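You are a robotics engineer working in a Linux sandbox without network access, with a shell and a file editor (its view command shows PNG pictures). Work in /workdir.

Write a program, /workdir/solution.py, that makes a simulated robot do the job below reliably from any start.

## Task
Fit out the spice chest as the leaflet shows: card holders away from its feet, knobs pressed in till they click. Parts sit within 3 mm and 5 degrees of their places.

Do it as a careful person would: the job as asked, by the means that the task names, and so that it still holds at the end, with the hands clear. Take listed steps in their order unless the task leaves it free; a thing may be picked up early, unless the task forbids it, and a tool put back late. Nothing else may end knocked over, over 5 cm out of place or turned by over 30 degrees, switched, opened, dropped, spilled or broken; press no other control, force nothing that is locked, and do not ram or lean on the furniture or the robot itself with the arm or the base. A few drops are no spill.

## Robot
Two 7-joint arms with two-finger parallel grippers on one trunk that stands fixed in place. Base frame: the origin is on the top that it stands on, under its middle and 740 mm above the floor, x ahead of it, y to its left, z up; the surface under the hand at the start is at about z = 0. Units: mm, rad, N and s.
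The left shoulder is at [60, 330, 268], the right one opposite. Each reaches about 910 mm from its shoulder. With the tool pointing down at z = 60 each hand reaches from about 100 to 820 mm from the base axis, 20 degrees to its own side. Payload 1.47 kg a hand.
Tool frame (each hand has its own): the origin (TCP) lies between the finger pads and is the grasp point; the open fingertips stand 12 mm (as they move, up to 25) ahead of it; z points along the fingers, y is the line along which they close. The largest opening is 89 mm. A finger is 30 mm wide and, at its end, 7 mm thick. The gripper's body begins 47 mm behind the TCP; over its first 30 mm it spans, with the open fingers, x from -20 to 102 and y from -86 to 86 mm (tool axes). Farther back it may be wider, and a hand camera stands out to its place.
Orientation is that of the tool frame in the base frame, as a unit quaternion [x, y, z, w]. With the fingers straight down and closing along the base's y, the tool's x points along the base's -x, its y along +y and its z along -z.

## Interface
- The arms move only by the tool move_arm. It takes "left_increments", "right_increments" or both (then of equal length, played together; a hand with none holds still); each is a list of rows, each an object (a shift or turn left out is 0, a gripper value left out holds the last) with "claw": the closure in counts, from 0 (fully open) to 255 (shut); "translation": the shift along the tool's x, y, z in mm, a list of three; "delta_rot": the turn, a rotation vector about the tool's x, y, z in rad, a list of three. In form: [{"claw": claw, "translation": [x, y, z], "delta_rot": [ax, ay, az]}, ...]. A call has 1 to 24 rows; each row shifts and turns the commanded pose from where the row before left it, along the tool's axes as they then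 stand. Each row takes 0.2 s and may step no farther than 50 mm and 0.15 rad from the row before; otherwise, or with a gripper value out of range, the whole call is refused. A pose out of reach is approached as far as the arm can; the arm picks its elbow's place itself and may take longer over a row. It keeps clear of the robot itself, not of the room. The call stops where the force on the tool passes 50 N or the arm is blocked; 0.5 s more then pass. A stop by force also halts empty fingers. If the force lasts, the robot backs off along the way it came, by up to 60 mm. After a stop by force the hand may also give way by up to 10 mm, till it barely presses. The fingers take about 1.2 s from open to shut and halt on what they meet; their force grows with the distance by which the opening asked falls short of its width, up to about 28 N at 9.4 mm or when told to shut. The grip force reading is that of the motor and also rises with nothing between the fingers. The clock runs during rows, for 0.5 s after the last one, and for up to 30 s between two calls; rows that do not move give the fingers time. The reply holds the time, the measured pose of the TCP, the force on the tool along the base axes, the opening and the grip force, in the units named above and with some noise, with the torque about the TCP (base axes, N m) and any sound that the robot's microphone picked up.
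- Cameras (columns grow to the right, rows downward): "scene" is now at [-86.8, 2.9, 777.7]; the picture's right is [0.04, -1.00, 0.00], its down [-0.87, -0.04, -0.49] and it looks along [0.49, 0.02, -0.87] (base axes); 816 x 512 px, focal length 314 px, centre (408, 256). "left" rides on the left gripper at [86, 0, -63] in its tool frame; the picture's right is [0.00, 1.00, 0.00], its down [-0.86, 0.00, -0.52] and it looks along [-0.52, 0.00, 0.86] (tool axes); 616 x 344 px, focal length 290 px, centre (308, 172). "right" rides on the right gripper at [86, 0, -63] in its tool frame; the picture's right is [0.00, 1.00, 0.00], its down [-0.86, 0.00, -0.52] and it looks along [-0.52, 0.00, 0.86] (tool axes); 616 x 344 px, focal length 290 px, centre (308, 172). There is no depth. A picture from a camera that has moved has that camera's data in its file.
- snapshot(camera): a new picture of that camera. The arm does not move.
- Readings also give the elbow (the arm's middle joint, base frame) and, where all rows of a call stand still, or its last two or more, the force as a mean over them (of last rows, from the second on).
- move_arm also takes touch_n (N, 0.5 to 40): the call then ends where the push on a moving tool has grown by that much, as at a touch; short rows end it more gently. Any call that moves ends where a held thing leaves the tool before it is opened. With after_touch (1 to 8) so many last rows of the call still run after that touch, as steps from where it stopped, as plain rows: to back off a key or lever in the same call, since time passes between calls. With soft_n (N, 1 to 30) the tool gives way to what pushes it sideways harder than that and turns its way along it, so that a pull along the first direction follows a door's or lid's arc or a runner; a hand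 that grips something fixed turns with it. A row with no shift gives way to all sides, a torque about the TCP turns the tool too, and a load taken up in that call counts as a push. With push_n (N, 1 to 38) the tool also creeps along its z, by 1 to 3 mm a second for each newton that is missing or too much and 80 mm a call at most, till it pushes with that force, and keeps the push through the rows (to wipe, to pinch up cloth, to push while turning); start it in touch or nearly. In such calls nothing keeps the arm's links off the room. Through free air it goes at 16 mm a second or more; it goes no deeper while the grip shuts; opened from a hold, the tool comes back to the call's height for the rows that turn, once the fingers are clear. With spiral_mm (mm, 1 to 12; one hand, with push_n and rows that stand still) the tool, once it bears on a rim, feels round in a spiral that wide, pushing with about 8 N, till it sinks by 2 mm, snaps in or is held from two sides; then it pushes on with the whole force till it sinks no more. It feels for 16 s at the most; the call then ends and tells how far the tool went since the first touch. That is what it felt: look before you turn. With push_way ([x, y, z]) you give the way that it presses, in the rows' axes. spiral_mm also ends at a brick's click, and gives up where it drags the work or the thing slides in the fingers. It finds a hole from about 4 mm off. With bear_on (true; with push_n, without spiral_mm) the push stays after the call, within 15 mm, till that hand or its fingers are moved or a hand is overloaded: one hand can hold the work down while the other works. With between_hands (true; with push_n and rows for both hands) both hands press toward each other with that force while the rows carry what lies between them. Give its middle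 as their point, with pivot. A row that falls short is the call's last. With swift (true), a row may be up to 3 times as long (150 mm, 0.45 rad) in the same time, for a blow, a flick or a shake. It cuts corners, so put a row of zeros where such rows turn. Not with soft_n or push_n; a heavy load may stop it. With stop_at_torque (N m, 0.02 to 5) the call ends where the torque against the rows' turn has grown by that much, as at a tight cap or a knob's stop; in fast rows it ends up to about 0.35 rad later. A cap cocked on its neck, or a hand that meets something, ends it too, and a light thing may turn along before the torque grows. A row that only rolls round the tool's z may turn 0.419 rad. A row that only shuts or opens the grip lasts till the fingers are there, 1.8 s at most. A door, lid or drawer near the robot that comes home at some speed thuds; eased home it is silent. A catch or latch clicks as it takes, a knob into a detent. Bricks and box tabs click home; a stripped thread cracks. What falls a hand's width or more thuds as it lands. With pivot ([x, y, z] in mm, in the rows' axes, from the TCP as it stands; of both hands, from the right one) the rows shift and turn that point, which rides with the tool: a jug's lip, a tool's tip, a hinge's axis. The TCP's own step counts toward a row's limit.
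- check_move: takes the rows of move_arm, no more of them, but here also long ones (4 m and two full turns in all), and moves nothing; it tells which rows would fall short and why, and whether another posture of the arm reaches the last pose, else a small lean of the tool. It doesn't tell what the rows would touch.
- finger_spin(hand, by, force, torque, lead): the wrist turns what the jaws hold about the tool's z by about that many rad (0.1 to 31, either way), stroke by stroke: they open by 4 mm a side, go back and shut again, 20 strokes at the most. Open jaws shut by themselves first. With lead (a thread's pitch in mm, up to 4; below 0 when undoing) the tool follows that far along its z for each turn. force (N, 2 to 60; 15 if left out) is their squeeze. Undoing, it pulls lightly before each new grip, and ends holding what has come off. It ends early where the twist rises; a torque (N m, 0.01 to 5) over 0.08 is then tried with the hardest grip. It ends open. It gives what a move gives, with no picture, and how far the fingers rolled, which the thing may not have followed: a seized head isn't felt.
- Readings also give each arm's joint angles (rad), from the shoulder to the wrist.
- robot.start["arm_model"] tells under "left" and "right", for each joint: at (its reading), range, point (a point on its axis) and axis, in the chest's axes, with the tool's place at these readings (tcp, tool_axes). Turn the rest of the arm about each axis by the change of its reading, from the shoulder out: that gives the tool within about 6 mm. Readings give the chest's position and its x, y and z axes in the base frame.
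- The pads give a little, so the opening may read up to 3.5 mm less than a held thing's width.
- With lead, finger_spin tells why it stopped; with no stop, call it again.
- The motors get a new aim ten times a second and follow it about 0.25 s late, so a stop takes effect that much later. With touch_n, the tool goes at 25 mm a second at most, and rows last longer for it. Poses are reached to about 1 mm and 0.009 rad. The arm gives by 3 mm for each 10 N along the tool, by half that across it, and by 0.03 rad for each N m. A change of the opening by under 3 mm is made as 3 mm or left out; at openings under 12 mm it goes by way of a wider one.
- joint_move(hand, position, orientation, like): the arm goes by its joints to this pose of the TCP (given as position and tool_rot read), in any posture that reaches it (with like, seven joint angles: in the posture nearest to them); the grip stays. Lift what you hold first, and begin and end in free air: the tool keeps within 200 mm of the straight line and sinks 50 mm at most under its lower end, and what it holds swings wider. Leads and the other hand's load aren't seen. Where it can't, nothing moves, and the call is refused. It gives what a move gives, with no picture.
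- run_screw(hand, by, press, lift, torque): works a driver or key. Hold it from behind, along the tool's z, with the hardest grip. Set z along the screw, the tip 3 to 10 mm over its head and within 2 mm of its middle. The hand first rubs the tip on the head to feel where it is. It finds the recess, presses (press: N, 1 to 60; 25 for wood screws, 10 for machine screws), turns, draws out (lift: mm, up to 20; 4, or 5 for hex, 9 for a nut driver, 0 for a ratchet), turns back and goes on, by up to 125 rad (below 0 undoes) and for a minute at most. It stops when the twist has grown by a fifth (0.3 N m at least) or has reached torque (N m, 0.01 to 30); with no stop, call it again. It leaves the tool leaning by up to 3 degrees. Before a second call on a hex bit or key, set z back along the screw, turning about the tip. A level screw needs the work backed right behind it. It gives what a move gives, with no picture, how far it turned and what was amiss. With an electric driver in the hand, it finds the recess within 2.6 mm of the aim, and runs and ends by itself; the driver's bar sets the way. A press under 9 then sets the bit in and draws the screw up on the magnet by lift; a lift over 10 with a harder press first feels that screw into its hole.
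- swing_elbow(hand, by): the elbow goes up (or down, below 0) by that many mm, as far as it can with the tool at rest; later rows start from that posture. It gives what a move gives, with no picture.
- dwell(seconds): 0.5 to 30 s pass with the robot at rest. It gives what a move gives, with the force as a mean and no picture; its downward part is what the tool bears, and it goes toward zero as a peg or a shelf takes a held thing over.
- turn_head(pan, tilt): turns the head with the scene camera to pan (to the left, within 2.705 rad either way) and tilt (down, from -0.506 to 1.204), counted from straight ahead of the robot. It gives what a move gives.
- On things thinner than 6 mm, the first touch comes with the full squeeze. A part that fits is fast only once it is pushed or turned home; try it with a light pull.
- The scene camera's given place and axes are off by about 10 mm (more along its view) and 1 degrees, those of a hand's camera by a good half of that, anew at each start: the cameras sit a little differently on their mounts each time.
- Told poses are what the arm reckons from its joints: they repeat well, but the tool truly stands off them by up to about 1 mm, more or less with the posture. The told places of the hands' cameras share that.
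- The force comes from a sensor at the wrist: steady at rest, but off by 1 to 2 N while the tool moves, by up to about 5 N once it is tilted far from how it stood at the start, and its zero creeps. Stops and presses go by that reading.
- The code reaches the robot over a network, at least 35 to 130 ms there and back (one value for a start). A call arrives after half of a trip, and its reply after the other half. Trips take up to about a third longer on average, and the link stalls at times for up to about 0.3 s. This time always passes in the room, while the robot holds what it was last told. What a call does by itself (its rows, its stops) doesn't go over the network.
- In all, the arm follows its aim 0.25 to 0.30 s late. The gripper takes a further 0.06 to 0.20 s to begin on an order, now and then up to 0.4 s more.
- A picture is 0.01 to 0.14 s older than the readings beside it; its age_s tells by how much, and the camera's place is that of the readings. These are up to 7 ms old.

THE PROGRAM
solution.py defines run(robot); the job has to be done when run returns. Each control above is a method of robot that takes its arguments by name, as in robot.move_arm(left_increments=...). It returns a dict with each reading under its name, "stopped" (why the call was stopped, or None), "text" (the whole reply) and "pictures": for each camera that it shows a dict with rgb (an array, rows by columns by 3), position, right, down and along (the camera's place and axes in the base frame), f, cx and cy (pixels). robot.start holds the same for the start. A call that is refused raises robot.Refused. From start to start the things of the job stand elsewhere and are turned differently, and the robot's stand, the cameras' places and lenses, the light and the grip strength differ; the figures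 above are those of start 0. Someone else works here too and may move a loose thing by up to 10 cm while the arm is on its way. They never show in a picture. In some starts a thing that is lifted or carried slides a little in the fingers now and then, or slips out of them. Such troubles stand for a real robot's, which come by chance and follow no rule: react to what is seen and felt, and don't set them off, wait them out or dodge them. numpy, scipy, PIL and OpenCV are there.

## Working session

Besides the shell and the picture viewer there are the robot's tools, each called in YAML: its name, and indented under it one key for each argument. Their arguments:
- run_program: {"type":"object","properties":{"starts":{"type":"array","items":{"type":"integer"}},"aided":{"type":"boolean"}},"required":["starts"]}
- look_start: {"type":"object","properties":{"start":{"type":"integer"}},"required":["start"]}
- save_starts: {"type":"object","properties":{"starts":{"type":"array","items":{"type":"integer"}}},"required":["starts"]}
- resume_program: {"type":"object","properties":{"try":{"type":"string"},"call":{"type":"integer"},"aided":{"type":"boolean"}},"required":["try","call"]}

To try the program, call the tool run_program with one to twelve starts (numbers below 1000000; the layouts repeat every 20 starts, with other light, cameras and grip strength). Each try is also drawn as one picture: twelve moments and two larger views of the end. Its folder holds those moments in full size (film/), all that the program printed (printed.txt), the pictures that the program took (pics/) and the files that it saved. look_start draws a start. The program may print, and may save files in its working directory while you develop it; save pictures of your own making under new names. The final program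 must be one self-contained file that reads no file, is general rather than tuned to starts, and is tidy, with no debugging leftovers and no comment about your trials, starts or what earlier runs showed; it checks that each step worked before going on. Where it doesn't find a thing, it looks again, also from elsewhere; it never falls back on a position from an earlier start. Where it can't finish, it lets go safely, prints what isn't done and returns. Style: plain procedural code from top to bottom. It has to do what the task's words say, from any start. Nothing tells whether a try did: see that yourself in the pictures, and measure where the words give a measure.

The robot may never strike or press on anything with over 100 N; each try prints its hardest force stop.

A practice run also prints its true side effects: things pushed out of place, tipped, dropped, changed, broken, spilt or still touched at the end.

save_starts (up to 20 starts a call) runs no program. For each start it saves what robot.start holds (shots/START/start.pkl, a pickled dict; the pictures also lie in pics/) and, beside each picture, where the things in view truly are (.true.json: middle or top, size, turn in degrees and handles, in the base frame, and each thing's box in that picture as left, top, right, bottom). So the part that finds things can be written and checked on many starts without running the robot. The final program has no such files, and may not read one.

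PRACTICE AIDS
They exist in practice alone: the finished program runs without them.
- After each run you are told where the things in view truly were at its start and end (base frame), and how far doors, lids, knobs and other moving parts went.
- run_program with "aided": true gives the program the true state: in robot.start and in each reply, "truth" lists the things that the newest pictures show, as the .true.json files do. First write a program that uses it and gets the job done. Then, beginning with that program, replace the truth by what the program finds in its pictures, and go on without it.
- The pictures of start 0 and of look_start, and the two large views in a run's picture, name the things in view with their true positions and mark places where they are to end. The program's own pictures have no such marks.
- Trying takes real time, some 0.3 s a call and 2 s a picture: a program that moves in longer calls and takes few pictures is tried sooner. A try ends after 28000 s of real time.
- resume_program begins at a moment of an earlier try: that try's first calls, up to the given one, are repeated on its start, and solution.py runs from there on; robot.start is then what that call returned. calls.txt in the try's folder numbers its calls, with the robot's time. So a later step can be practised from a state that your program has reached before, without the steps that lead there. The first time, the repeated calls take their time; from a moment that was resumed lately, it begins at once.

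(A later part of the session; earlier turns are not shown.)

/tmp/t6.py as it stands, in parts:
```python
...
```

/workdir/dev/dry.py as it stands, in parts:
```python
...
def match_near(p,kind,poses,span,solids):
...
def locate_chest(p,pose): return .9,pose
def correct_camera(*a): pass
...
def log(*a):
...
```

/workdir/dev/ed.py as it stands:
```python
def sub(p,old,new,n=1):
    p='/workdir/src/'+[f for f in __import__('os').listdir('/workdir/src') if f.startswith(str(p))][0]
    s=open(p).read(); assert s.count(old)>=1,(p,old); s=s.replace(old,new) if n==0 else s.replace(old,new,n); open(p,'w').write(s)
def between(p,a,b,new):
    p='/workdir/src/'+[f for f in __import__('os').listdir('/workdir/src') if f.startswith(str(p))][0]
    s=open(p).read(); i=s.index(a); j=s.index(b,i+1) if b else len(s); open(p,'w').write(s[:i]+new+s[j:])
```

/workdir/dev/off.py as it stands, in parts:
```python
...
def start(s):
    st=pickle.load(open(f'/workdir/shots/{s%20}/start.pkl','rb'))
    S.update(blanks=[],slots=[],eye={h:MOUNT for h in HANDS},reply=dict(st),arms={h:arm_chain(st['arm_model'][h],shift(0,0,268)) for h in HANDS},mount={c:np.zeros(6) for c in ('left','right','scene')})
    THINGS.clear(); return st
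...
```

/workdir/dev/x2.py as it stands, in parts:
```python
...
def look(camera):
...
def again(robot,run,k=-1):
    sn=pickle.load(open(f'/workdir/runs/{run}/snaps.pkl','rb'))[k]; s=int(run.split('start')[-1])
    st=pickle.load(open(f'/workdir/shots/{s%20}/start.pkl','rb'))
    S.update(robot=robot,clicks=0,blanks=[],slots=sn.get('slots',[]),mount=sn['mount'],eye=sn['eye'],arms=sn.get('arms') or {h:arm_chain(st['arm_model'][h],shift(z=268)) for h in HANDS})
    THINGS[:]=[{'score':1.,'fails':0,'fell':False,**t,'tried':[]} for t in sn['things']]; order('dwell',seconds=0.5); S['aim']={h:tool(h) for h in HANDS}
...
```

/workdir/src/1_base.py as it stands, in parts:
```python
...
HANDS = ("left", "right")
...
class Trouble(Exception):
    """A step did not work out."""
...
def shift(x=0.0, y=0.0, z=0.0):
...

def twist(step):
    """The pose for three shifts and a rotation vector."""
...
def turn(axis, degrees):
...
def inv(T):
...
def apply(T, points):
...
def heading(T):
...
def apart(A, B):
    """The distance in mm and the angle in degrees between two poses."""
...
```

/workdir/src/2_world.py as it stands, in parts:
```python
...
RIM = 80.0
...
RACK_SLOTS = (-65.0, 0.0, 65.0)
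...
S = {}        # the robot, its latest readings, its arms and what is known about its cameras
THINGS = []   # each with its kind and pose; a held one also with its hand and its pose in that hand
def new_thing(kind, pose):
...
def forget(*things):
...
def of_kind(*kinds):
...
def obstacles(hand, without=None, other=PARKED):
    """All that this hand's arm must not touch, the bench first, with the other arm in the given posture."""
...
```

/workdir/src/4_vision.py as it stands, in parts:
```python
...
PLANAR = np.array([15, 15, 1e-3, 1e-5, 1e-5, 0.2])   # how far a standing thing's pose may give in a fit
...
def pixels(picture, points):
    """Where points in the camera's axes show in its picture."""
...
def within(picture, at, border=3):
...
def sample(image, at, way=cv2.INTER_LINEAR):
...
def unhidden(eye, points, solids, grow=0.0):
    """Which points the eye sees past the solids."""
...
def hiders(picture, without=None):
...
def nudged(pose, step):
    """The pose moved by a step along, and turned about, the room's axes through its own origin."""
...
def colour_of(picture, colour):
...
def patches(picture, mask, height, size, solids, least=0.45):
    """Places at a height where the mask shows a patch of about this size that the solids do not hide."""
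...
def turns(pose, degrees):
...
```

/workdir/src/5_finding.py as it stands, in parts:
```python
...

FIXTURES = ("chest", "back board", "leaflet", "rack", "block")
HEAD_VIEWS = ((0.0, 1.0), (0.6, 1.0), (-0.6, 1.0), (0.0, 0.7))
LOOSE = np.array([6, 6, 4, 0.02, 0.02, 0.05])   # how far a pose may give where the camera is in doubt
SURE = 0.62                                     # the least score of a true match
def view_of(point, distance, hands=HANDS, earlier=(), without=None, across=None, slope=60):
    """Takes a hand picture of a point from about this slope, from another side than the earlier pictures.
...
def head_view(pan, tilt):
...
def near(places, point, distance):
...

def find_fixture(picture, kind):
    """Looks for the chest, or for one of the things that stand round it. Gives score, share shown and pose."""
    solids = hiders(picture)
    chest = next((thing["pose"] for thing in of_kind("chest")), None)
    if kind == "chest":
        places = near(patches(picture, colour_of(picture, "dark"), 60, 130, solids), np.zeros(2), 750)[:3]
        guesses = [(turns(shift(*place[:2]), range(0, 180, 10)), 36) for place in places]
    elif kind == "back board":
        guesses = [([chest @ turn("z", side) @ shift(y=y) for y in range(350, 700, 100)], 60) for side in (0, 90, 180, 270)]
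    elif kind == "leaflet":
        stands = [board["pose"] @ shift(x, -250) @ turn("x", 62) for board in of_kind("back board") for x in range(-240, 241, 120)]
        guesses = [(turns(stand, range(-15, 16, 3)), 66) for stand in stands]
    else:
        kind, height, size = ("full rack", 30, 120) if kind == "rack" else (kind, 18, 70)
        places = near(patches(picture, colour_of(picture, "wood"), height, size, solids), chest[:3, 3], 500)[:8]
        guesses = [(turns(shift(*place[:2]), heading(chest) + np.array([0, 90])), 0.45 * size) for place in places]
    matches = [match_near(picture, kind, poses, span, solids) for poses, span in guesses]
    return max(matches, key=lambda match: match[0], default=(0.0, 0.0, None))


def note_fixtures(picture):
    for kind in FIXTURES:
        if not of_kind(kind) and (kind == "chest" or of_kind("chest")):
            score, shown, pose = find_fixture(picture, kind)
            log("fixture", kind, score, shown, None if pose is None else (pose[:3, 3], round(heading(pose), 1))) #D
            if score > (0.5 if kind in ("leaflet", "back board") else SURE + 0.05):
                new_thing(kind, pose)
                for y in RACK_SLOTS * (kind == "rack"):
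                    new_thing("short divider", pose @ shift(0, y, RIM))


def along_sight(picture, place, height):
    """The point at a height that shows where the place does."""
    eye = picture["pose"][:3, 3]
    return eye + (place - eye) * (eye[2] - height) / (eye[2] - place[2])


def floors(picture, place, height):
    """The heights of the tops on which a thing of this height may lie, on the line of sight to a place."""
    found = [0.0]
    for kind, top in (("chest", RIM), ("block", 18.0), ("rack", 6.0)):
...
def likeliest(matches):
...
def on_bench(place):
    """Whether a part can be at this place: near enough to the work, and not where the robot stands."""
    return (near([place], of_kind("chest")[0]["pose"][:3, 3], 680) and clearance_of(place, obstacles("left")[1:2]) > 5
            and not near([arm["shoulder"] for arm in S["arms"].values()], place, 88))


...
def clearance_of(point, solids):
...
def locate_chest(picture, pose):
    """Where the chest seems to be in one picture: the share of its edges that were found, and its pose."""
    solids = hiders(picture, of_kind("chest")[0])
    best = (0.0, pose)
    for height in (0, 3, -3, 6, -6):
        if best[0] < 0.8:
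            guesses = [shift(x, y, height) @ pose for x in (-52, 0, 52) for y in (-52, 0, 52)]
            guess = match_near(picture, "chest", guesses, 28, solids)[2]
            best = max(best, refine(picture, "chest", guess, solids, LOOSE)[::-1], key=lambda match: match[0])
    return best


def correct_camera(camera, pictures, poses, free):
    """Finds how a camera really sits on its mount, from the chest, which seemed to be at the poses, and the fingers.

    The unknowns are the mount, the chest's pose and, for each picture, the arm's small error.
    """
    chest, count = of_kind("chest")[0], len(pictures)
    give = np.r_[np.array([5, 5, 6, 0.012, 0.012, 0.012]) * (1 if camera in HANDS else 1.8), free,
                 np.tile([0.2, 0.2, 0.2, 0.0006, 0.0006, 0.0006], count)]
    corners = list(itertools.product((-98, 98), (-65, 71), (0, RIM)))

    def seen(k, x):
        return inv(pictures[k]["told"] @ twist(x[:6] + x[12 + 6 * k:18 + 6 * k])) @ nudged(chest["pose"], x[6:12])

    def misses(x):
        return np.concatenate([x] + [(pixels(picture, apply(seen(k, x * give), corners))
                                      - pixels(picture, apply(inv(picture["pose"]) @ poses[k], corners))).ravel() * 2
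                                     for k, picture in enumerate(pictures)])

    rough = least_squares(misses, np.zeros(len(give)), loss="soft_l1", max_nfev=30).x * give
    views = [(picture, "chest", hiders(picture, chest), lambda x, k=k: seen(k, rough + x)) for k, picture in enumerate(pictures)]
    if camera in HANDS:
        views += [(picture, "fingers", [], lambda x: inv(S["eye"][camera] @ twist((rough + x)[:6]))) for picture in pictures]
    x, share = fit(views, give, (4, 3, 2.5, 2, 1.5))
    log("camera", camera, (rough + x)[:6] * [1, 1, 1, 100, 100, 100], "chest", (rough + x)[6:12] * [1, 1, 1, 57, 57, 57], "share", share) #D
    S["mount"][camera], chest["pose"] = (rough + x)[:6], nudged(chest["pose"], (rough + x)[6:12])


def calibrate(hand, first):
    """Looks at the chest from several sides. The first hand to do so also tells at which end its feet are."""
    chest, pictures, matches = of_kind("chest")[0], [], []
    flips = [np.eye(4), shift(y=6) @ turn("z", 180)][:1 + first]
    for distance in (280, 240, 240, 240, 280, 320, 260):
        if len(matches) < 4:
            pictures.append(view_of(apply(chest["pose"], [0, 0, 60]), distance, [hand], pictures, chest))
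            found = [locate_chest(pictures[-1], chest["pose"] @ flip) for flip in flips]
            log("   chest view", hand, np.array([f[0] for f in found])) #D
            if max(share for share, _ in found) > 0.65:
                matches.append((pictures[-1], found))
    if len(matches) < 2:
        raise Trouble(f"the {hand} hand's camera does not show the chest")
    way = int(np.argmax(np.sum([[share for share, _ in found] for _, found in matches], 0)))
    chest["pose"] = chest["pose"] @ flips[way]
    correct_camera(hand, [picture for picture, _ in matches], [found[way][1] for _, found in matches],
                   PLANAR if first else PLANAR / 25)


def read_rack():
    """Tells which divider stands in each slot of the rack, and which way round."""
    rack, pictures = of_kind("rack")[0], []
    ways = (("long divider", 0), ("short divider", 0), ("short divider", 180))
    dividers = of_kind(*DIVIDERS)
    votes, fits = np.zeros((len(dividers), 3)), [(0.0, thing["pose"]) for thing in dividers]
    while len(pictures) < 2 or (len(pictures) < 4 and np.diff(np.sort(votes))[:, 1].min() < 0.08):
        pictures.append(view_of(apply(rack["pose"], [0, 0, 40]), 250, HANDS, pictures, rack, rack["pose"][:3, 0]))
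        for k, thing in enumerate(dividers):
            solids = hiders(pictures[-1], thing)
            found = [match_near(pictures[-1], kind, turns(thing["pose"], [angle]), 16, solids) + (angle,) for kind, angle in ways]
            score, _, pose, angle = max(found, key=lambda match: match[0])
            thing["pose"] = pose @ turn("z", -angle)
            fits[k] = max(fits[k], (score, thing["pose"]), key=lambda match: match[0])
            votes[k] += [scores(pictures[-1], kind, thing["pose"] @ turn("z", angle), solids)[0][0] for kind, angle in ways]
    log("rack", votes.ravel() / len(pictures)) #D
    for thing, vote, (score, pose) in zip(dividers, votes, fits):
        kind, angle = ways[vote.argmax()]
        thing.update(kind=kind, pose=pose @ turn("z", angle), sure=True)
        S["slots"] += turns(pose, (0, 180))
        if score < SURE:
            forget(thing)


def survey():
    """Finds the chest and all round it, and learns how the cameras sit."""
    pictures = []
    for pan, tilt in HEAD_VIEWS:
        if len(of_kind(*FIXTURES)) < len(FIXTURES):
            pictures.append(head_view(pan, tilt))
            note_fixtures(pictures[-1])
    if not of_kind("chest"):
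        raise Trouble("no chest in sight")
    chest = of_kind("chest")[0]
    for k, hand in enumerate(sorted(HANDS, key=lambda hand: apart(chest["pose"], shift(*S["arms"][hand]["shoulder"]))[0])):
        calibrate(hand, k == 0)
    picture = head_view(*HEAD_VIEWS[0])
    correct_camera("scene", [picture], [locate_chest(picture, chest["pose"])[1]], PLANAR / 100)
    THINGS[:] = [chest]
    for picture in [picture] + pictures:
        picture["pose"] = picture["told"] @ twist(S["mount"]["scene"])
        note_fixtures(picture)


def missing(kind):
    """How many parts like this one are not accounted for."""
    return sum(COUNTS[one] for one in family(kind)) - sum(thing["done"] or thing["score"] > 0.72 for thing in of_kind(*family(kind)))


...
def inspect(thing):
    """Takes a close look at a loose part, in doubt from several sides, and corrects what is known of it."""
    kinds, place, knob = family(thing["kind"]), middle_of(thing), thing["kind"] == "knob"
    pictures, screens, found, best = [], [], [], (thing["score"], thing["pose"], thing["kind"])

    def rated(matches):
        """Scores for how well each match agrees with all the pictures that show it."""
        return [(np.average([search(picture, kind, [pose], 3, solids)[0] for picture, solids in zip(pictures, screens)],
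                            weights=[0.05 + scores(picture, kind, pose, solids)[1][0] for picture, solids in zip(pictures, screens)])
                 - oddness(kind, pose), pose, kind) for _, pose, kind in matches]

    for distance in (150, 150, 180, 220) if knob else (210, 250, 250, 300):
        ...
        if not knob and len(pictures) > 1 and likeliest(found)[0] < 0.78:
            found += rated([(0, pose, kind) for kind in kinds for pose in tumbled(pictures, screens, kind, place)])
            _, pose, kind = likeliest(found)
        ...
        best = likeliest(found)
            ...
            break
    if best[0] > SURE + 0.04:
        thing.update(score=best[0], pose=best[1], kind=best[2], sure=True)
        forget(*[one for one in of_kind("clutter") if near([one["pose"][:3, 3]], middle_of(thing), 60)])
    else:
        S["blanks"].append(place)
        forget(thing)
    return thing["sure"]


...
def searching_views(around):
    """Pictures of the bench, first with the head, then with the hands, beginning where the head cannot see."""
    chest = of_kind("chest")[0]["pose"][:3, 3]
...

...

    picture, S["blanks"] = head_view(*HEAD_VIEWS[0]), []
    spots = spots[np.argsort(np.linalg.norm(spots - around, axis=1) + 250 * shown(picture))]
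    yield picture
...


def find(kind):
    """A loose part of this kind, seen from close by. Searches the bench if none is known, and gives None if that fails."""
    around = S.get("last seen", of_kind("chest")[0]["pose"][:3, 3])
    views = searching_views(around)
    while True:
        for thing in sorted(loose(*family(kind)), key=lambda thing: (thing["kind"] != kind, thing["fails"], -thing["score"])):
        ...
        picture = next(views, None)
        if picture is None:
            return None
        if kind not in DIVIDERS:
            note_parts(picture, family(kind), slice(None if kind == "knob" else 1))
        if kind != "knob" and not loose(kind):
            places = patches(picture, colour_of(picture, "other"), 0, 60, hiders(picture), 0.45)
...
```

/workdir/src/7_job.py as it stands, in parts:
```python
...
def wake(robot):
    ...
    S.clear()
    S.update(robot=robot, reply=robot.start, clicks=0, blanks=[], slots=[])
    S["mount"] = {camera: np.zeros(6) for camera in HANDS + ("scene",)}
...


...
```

```bash
cd /workdir && cp -r src /tmp/src_before_fix && cat > /tmp/e1.py <<'EOF'
exec(open('/workdir/dev/ed.py').read())
sub(5,'''FIXTURES = ("chest", "back board", "leaflet", "rack", "block")
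HEAD_VIEWS = ((0.0, 1.0), (0.6, 1.0), (-0.6, 1.0), (0.0, 0.7))''','''HEAD_VIEWS = ((0.0, 1.0), (0.5, 0.9), (-0.5, 0.9))''')
between(5,'def find_fixture(','def along_sight(','''def find_fixture(picture, kind):
    """Looks for the chest, or for one of the things that stand round it. Gives score, share shown and pose."""
    solids = hiders(picture)
    chest = next((thing["pose"] for thing in of_kind("chest")), None)
    if kind == "chest":
        places = near(patches(picture, colour_of(picture, "dark"), 60, 130, solids), np.zeros(2), 750)[:3]
        guesses = [(turns(shift(*place[:2]), range(0, 180, 10)), 36) for place in places]
    elif kind == "leaflet":
        places = near(patches(picture, colour_of(picture, "white"), 130, 250, solids, 0.25), chest[:3, 3], 600)[:3]
        facing = [shift(*place[:2]) @ turn("z", np.degrees(np.arctan2(*(place - chest[:3, 3])[1::-1])) - 90) for place in places]
        guesses = [([pose @ shift(x, y) @ turn("x", 62) for pose in turns(middle, range(-36, 37, 3))], 66)
                   for middle in facing for x in (-60, 60) for y in (-90, -210)]
    else:
        kind, height, size = ("full rack", 30, 120) if kind == "rack" else (kind, 18, 70)
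        places = near(patches(picture, colour_of(picture, "wood"), height, size, solids), chest[:3, 3], 500)[:8]
        guesses = [(turns(shift(*place[:2]), heading(chest) + np.array([0, 90])), 0.45 * size) for place in places]
    matches = [match_near(picture, kind, poses, span, solids) for poses, span in guesses]
    return max(matches, key=lambda match: match[0], default=(0.0, 0.0, None))


def note_board(pictures):
    """The back board stands square to the chest behind the leaflet, where the bench's grey gives way to wood."""
    chest, leaflet = of_kind("chest")[0]["pose"], of_kind("leaflet")[0]["pose"]
    frame = turns(chest, [90 * round((heading(leaflet) - heading(chest)) / 90)])[0]
    ahead = apply(inv(frame), leaflet[:3, 3])[1] + np.arange(120, 400, 4)
    grid = apply(frame, np.dstack(np.meshgrid(np.arange(-700, 701, 20), ahead, [0])))
    rows, steps = range(6, len(ahead) - 20), 0
    for picture in pictures:
        at = pixels(picture, apply(inv(picture["pose"]), grid))
        shows = within(picture, at) & unhidden(picture["pose"][:3, 3], grid.reshape(-1, 3), hiders(picture)).reshape(at.shape[:2])
        bench, wood = (sample(colour_of(picture, colour), at) * shows for colour in ("grey", "wood"))
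        steps += np.array([(bench[k - 6:k].mean(0) * wood[k:k + 6].mean(0) * wood[k:k + 20].mean(0)).sum() for k in rows])
    log("board", steps.max(), ahead[rows[np.argmax(steps >= steps.max() - 1)]]) #D
    new_thing("back board", frame @ shift(y=ahead[rows[np.argmax(steps >= steps.max() - 1)]]))


def note_fixtures(pictures):
    """Takes the first clear match for each of the standing things, or else the best that any picture gives."""
    for kind in ("chest", "leaflet", "rack", "block"):
        if not of_kind(kind):
            best = (0.0, 0.0, None)
            for picture in pictures:
                if best[0] < SURE + 0.1:
                    best = max(best, find_fixture(picture, kind), key=lambda match: match[0])
                    log("fixture", kind, best[0], best[1], None if best[2] is None else (best[2][:3, 3], round(heading(best[2]), 1))) #D
            if best[0] < SURE - 0.15:
                raise Trouble(f"no {kind} is in sight")
            new_thing(kind, best[2])
    for y in RACK_SLOTS:
        new_thing("short divider", of_kind("rack")[0]["pose"] @ shift(0, y, RIM))
    note_board(pictures)


''')
sub(5,'''    return (near([place], of_kind("chest")[0]["pose"][:3, 3], 680) and clearance_of(place, obstacles("left")[1:2]) > 5
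            and not near([arm["shoulder"] for arm in S["arms"].values()], place, 88))''','''    shoulders = [arm["shoulder"] for arm in S["arms"].values()]
    return (near([place], of_kind("chest")[0]["pose"][:3, 3], 680) and near(shoulders, place, 900)
            and not near(shoulders, place, 88) and clearance_of(place, obstacles("left")[1:2]) > 5)''')
sub(5,'for height in (0, 3, -3, 6, -6):','for height in (0, 4, -4, 8, -8, 12, -12, 17, -17, 22, -22, 27, -27):')
sub(5,'''    The unknowns are the mount, the chest's pose and, for each picture, the arm's small error.
''','''    The unknowns are the mount, the chest's pose and, for each picture, the arm's small error. Gives the share
    of the edges that then lie in place.
''')
sub(5,'np.array([5, 5, 6, 0.012, 0.012, 0.012])','np.array([5, 5, 8, 0.012, 0.012, 0.012])')
sub(5,'''    S["mount"][camera], chest["pose"] = (rough + x)[:6], nudged(chest["pose"], (rough + x)[6:12])
''','''    S["mount"][camera], chest["pose"] = (rough + x)[:6], nudged(chest["pose"], (rough + x)[6:12])
    return share
''')
between(5,'def calibrate(','def read_rack(','''def calibrate(hand, first):
    """Looks at the chest from several sides, till the pictures agree. The first hand also tells at which end its feet are."""
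    chest, pictures, matches = of_kind("chest")[0], [], []
    ways = [chest["pose"], chest["pose"] @ shift(y=6) @ turn("z", 180)][:1 + first]
    for distance in (280, 240, 240, 240, 280, 320, 260, 300):
        pictures.append(view_of(apply(ways[0], [0, 0, 60]), distance, [hand], pictures, chest))
        found = [locate_chest(pictures[-1], pose) for pose in ways]
        log("   chest view", hand, np.array([f[0] for f in found]), np.array([f[1][2, 3] for f in found])) #D
        if max(share for share, _ in found) > 0.7:
            matches.append((pictures[-1], found))
        if len(matches) >= (4 if len(pictures) < 7 else 2):
            way = np.argmax(np.sum([[share for share, _ in found] for _, found in matches], 0))
            chest["pose"] = ways[way]
            if correct_camera(hand, [picture for picture, _ in matches], [found[way][1] for _, found in matches],
                              PLANAR if first else PLANAR / 25) > 0.7:
                return
    raise Trouble(f"the {hand} hand's camera does not show the chest")


''')
between(5,'def survey(','def missing(','''def survey():
    """Finds the chest and all round it, and learns how the cameras sit."""
    pictures = [head_view(pan, tilt) for pan, tilt in HEAD_VIEWS]
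    note_fixtures(pictures)
    chest = of_kind("chest")[0]
    for k, hand in enumerate(sorted(HANDS, key=lambda hand: apart(chest["pose"], shift(*S["arms"][hand]["shoulder"]))[0])):
        calibrate(hand, k == 0)
    pictures[0] = head_view(*HEAD_VIEWS[0])
    correct_camera("scene", pictures[:1], [locate_chest(pictures[0], chest["pose"])[1]], PLANAR / 100)
    for picture in pictures:
        picture["pose"] = picture["told"] @ twist(S["mount"]["scene"])
    THINGS[:] = [chest]
    note_fixtures(pictures)


''')
sub(5,'''    if best[0] > SURE + 0.04:
        thing.update(score''','''    if pictures and best[0] > SURE + 0.04:
        thing.update(score''')
sub(5,'''        S["blanks"].append(place)
        forget(thing)''','''        S["blanks"].append(place)
        S["doubts"].append(best)
        forget(thing)''')
sub(5,'''    picture, S["blanks"] = head_view(*HEAD_VIEWS[0]), []
''','''    picture, S["blanks"] = head_view(*HEAD_VIEWS[0]), []
''')
sub(5,'''    """A loose part of this kind, seen from close by. Searches the bench if none is known, and gives None if that fails."""
    around = S.get("last seen", of_kind("chest")[0]["pose"][:3, 3])
    views = searching_views(around)
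''','''    """A loose part of this kind, seen from close by. Searches the bench if none is known.

    If that fails, gives the best of the doubtful matches, for the fingers to try, or else None.
    """
    around = S.get("last seen", of_kind("chest")[0]["pose"][:3, 3])
    views, S["doubts"] = searching_views(around), []
''')
sub(5,'''        if picture is None:
            return None
''','''        if picture is None:
            score, pose, _ = likeliest([doubt for doubt in S["doubts"] if doubt[2] == kind])
            log("doubtful", kind, score) #D
            return new_thing(kind, pose) if score > SURE - 0.04 else None
''')
sub(7,'clicks=0, blanks=[], slots=[])','clicks=0, blanks=[], doubts=[], slots=[])')
EOF
python3 /tmp/e1.py && sed -i 's/S.update(blanks=\[\],slots=\[\],/S.update(blanks=[],doubts=[],slots=[],/' dev/off.py && sed -i 's/clicks=0,blanks=\[\],/clicks=0,blanks=[],doubts=[],/' dev/x2.py && cat dev/dry.py dev/build.py
```

```text
# dry.py STARTS: kinematic dry run of the whole job with vision replaced by the truth
src=open('/workdir/dev/t6.py').read().split("if __name__")[0]; exec(src)
VERB='-v' in sys.argv
class Fake:
    class Refused(Exception): pass
    def __init__(s,st): s.r={k:v for k,v in st.items() if k!='pictures'}; s.r.update(stopped=None,clock=0); s.n=0
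    def put(s,hand,q):
        T=forward(S['arms'][hand],q)[0][0]; s.r=dict(s.r); s.r[hand+'_joint angles']=np.array(q); s.r[hand+'_position']=T[:3,3]; s.r[hand+'_tool_rot']=Rotation.from_matrix(T[:3,:3]).as_quat(); s.r['stopped']=None; return s.r
    def joint_move(s,hand,position,like,orientation): s.n+=1; s.r['clock']+=2; return s.put(hand,like)
    def turn_head(s,**a): return s.r
    def move_arm(s,touch_n=None,**a):
        s.n+=1; s.r['clock']+=1
        for key,rows in a.items():
            hand=key.split('_')[0]; T=S['aim'][hand]; q=joints(hand)
            for row in rows:
                if 'claw' in row:
                    s.r=dict(s.r); s.r[hand+'_grip_width']=max(OPEN-0.349*row['claw'],s.width if row['claw']>250 else 0); s.r['stopped']=None; continue
                T=T@twist(np.r_[row['translation'],row['delta_rot']]); q2,ok=inverse(S['arms'][hand],T[None],q[None]); q=q2[0]
                if not ok[0] and apart(forward(S['arms'][hand],q)[0][0],T)[0]>3: NOTES.append('glide out of reach'); VERB and print('  OOR',T[:3,3],q,apart(forward(S['arms'][hand],q)[0][0],T))
                g=clearance(arm_balls(S['arms'][hand],q)[1],obstacles(hand,other=joints(OTHER[hand])))[0]
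                if g<5: NOTES.append('arm gap'); VERB and print('  GAP',g,T[:3,3],q)
                s.put(hand,q)
            if touch_n and abs(rows[0]['translation'][2])+abs(rows[0]['translation'][0])<4.3 and s.touch: s.r['stopped']='touch as was asked'; S['clicks']+=1
        return s.r
def look(cam):
    told=tool(cam)@S['eye'][cam] if cam in HANDS else S['bench']['pose']
    return {**S['bench'],'camera':cam,'pose':told,'told':told,'robot':hand_solids(cam)[:4]+hand_solids(OTHER[cam]) if cam in HANDS else [],**({'f':290,'centre':np.array([308,172]),'rgb':np.zeros((344,616,3))} if cam in HANDS else {})}
def match_near(p,kind,poses,span,solids):
    e=outward(kind,apply(inv(poses[0]),p['pose'][:3,3]))[0][:,:3]; e=apply(poses[0],e)
    shown=(within(p,pixels(p,apply(inv(p['pose']),e)))&unhidden(p['pose'][:3,3],e,solids)).mean()
    if shown<0.3: NOTES.append(f'{kind} shown {shown:.2f}')
    return .9,shown,poses[0]
def refine(p,kind,pose,*a,**k): return pose,.9
def measure_held(*a): pass
def chest_in(p): return of_kind('chest')[0]['pose']
def locate_chest(p,pose): return .9,pose
def correct_camera(*a): pass
def glance(kinds): head_view(0,1)
def recognise(p,kinds,place,span,solids,rests=None):
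    t=min(loose(*kinds),key=lambda t:np.linalg.norm(middle_of(t)-place)); return [(.9,t['pose'],t['kind'])]
def scores(p,kind,pose,solids,*a): return [.9],[match_near(p,kind,[pose],0,solids)[1]]
def search(p,kind,poses,*a): return .9,poses[0]
def shows_in_place(*a): return True
def oddness(*a): return 0
def feel_in(hand,seat,*a): glide(hand,seat); return True
_take=take; _press=press_home; _route=route
def take(thing,hand,grip): S['robot'].width=grip['width']; _take(thing,hand,grip); S['robot'].width=0
def press_home(thing):
    S['robot'].touch=True
    try: _press(thing)
    finally: S['robot'].touch=False
def route(hand,goal,attempt):
    t=time.time()
    try: w=_route(hand,goal,attempt)
    except Trouble: NOTES.append('NO ROUTE'); VERB and print('  NOROUTE',hand,joints(hand),goal,tool(hand)[:3,3],forward(S['arms'][hand],goal)[0][0,:3,3]); pickle.dump((hand,goal,S['reply'],THINGS),open('/tmp/nr.pkl','wb')); raise
    finally: STAT['rt']+=time.time()-t
    STAT[len(w)]+=1; return w
def log(*a):
    if VERB: print(*[("%.2f" % x if isinstance(x, (float, np.floating)) else x) for x in a])
    elif 'TROUBLE' in a[0] or 'failed' in a[0]: NOTES.append(' '.join(map(str,a)))
    if a[0]=='PLAN': PL.append(f"{a[1][0]}{a[2][0].upper()}{'' if a[3] else '*'}{a[4]:.0f}")
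import collections
def setup(s):
    global C
    C=world(s); st=S['reply']; S.update(clicks=0,blanks=[],eye={h:MOUNT for h in HANDS}); r=S['robot']=Fake(st); r.width=0; r.touch=False; S['reply']=r.r
    for h in HANDS: S['reply']=r.put(h,joints(h))
    S['aim']={h:tool(h) for h in HANDS}
    p=S['bench']; u,v=np.meshgrid(np.arange(p['rgb'].shape[1]),np.arange(p['rgb'].shape[0])); d=np.dstack([(u-p['centre'][0])/p['f'],(v-p['centre'][1])/p['f'],np.ones(u.shape)])@p['pose'][:3,:3].T
    P=apply(inv(C),(p['pose'][:3,3]-d*(p['pose'][2,3]/np.minimum(d[...,2:],-1e-3))).reshape(-1,3)).reshape(d.shape); p['colours'][...,1]=(np.abs(P[...,0])<730)&(np.abs(P[...,1])<450)
    for t in of_kind(*DIVIDERS): t['sure']=True; S['slots']+=turns(t['pose'],(0,180))
if __name__=='__main__':
  for s in [int(a) for a in sys.argv[1:] if a.isdigit()]:
    NOTES=[];PL=[];STAT=collections.Counter(); t0=time.time(); setup(s)
    try:
        for h in HANDS: park(h)
        for h in HANDS: calibrate(h,False)
        head_view(0,1); rack=of_kind('rack')[0]; ps=[]
        for k in range(2): ps.append(view_of(apply(rack["pose"], [0, 0, 40]), 250, HANDS, ps, rack, rack["pose"][:3, 0]))
        for st in STEPS:
            if not loose(st[0]): NOTES.append('unknown '+st[0]); continue
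            fit_part(*st)
    except Trouble as e: NOTES.append(f'STOPPED {e}')
    print(s,round(heading(C)),'%.0fs'%(time.time()-t0),S['robot'].n,'calls',{k:round(v) for k,v in STAT.items()},' '.join(PL),dict(collections.Counter(NOTES)),flush=True)
import sys,glob,re
# build.py [final] [extra files...]: concatenates src/*.py into solution.py
args=sys.argv[1:]
final='final' in args
upto=[a for a in args if a.isdigit()]
fs=sorted(glob.glob('/workdir/src/[0-9]_*.py'))
if upto: fs=[f for f in fs if int(f.split('/')[-1][0])<=int(upto[0])]
s=''.join(open(f).read() for f in fs)
if final:
    s=''.join(l for l in s.splitlines(True) if not l.rstrip().endswith('#D'))
else:
    s+=open('/workdir/dev/debug.py').read()
    for a in args:
        if a.endswith('.py'): s+='\n\n'+open(a).read()
out=[a[4:] for a in args if a.startswith('out=')]
open(out[0] if out else '/workdir/solution.py','w').write(s)
print(len(s.splitlines()),'lines')
```

```bash
cd /workdir && cat > /tmp/e2.py <<'EOF'
exec(open('/workdir/dev/ed.py').read())
sub(5,'pictures, screens, found, best = [], [], [], (thing["score"], thing["pose"], thing["kind"])','pictures, screens, found, best = [], [], [], likeliest([])')
sub(5,'if pictures and best[0] > SURE + 0.04:','if best[0] > SURE + 0.04:')
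EOF
python3 /tmp/e2.py; sed -i 's/^def correct_camera(\*a): pass/def correct_camera(*a): return .9/; s/S.update(clicks=0,blanks=\[\],/S.update(clicks=0,blanks=[],doubts=[],/' dev/dry.py
cat > dev/x3.py <<'EOF'
def run(robot):
    wake(robot)
    try:
        survey()
        C=of_kind('chest')[0]['pose']
        for t in of_kind('leaflet','back board','rack','block'): log('RESULT',t['kind'],(inv(C)@t['pose'])[:2,3],round(heading(inv(C)@t['pose'])))
        look('scene')
    except Trouble as e: log('STOPPED',e)
EOF
python3 dev/build.py dev/x2.py dev/x3.py && python3 dev/dry.py 6
```

```text
1981 lines
6 -90 28s 585 calls {'rt': 4, 2: 110, 3: 20} lL4 sL4 sL4 dL3 dR*6 dR0 dL*5 dR1 sL2 sR0 sR0 kR0 kL*10 kL1 kL*8 kL1 kR1 kL*5 kL1 kL1 {'knob shown 0.00': 3}
```

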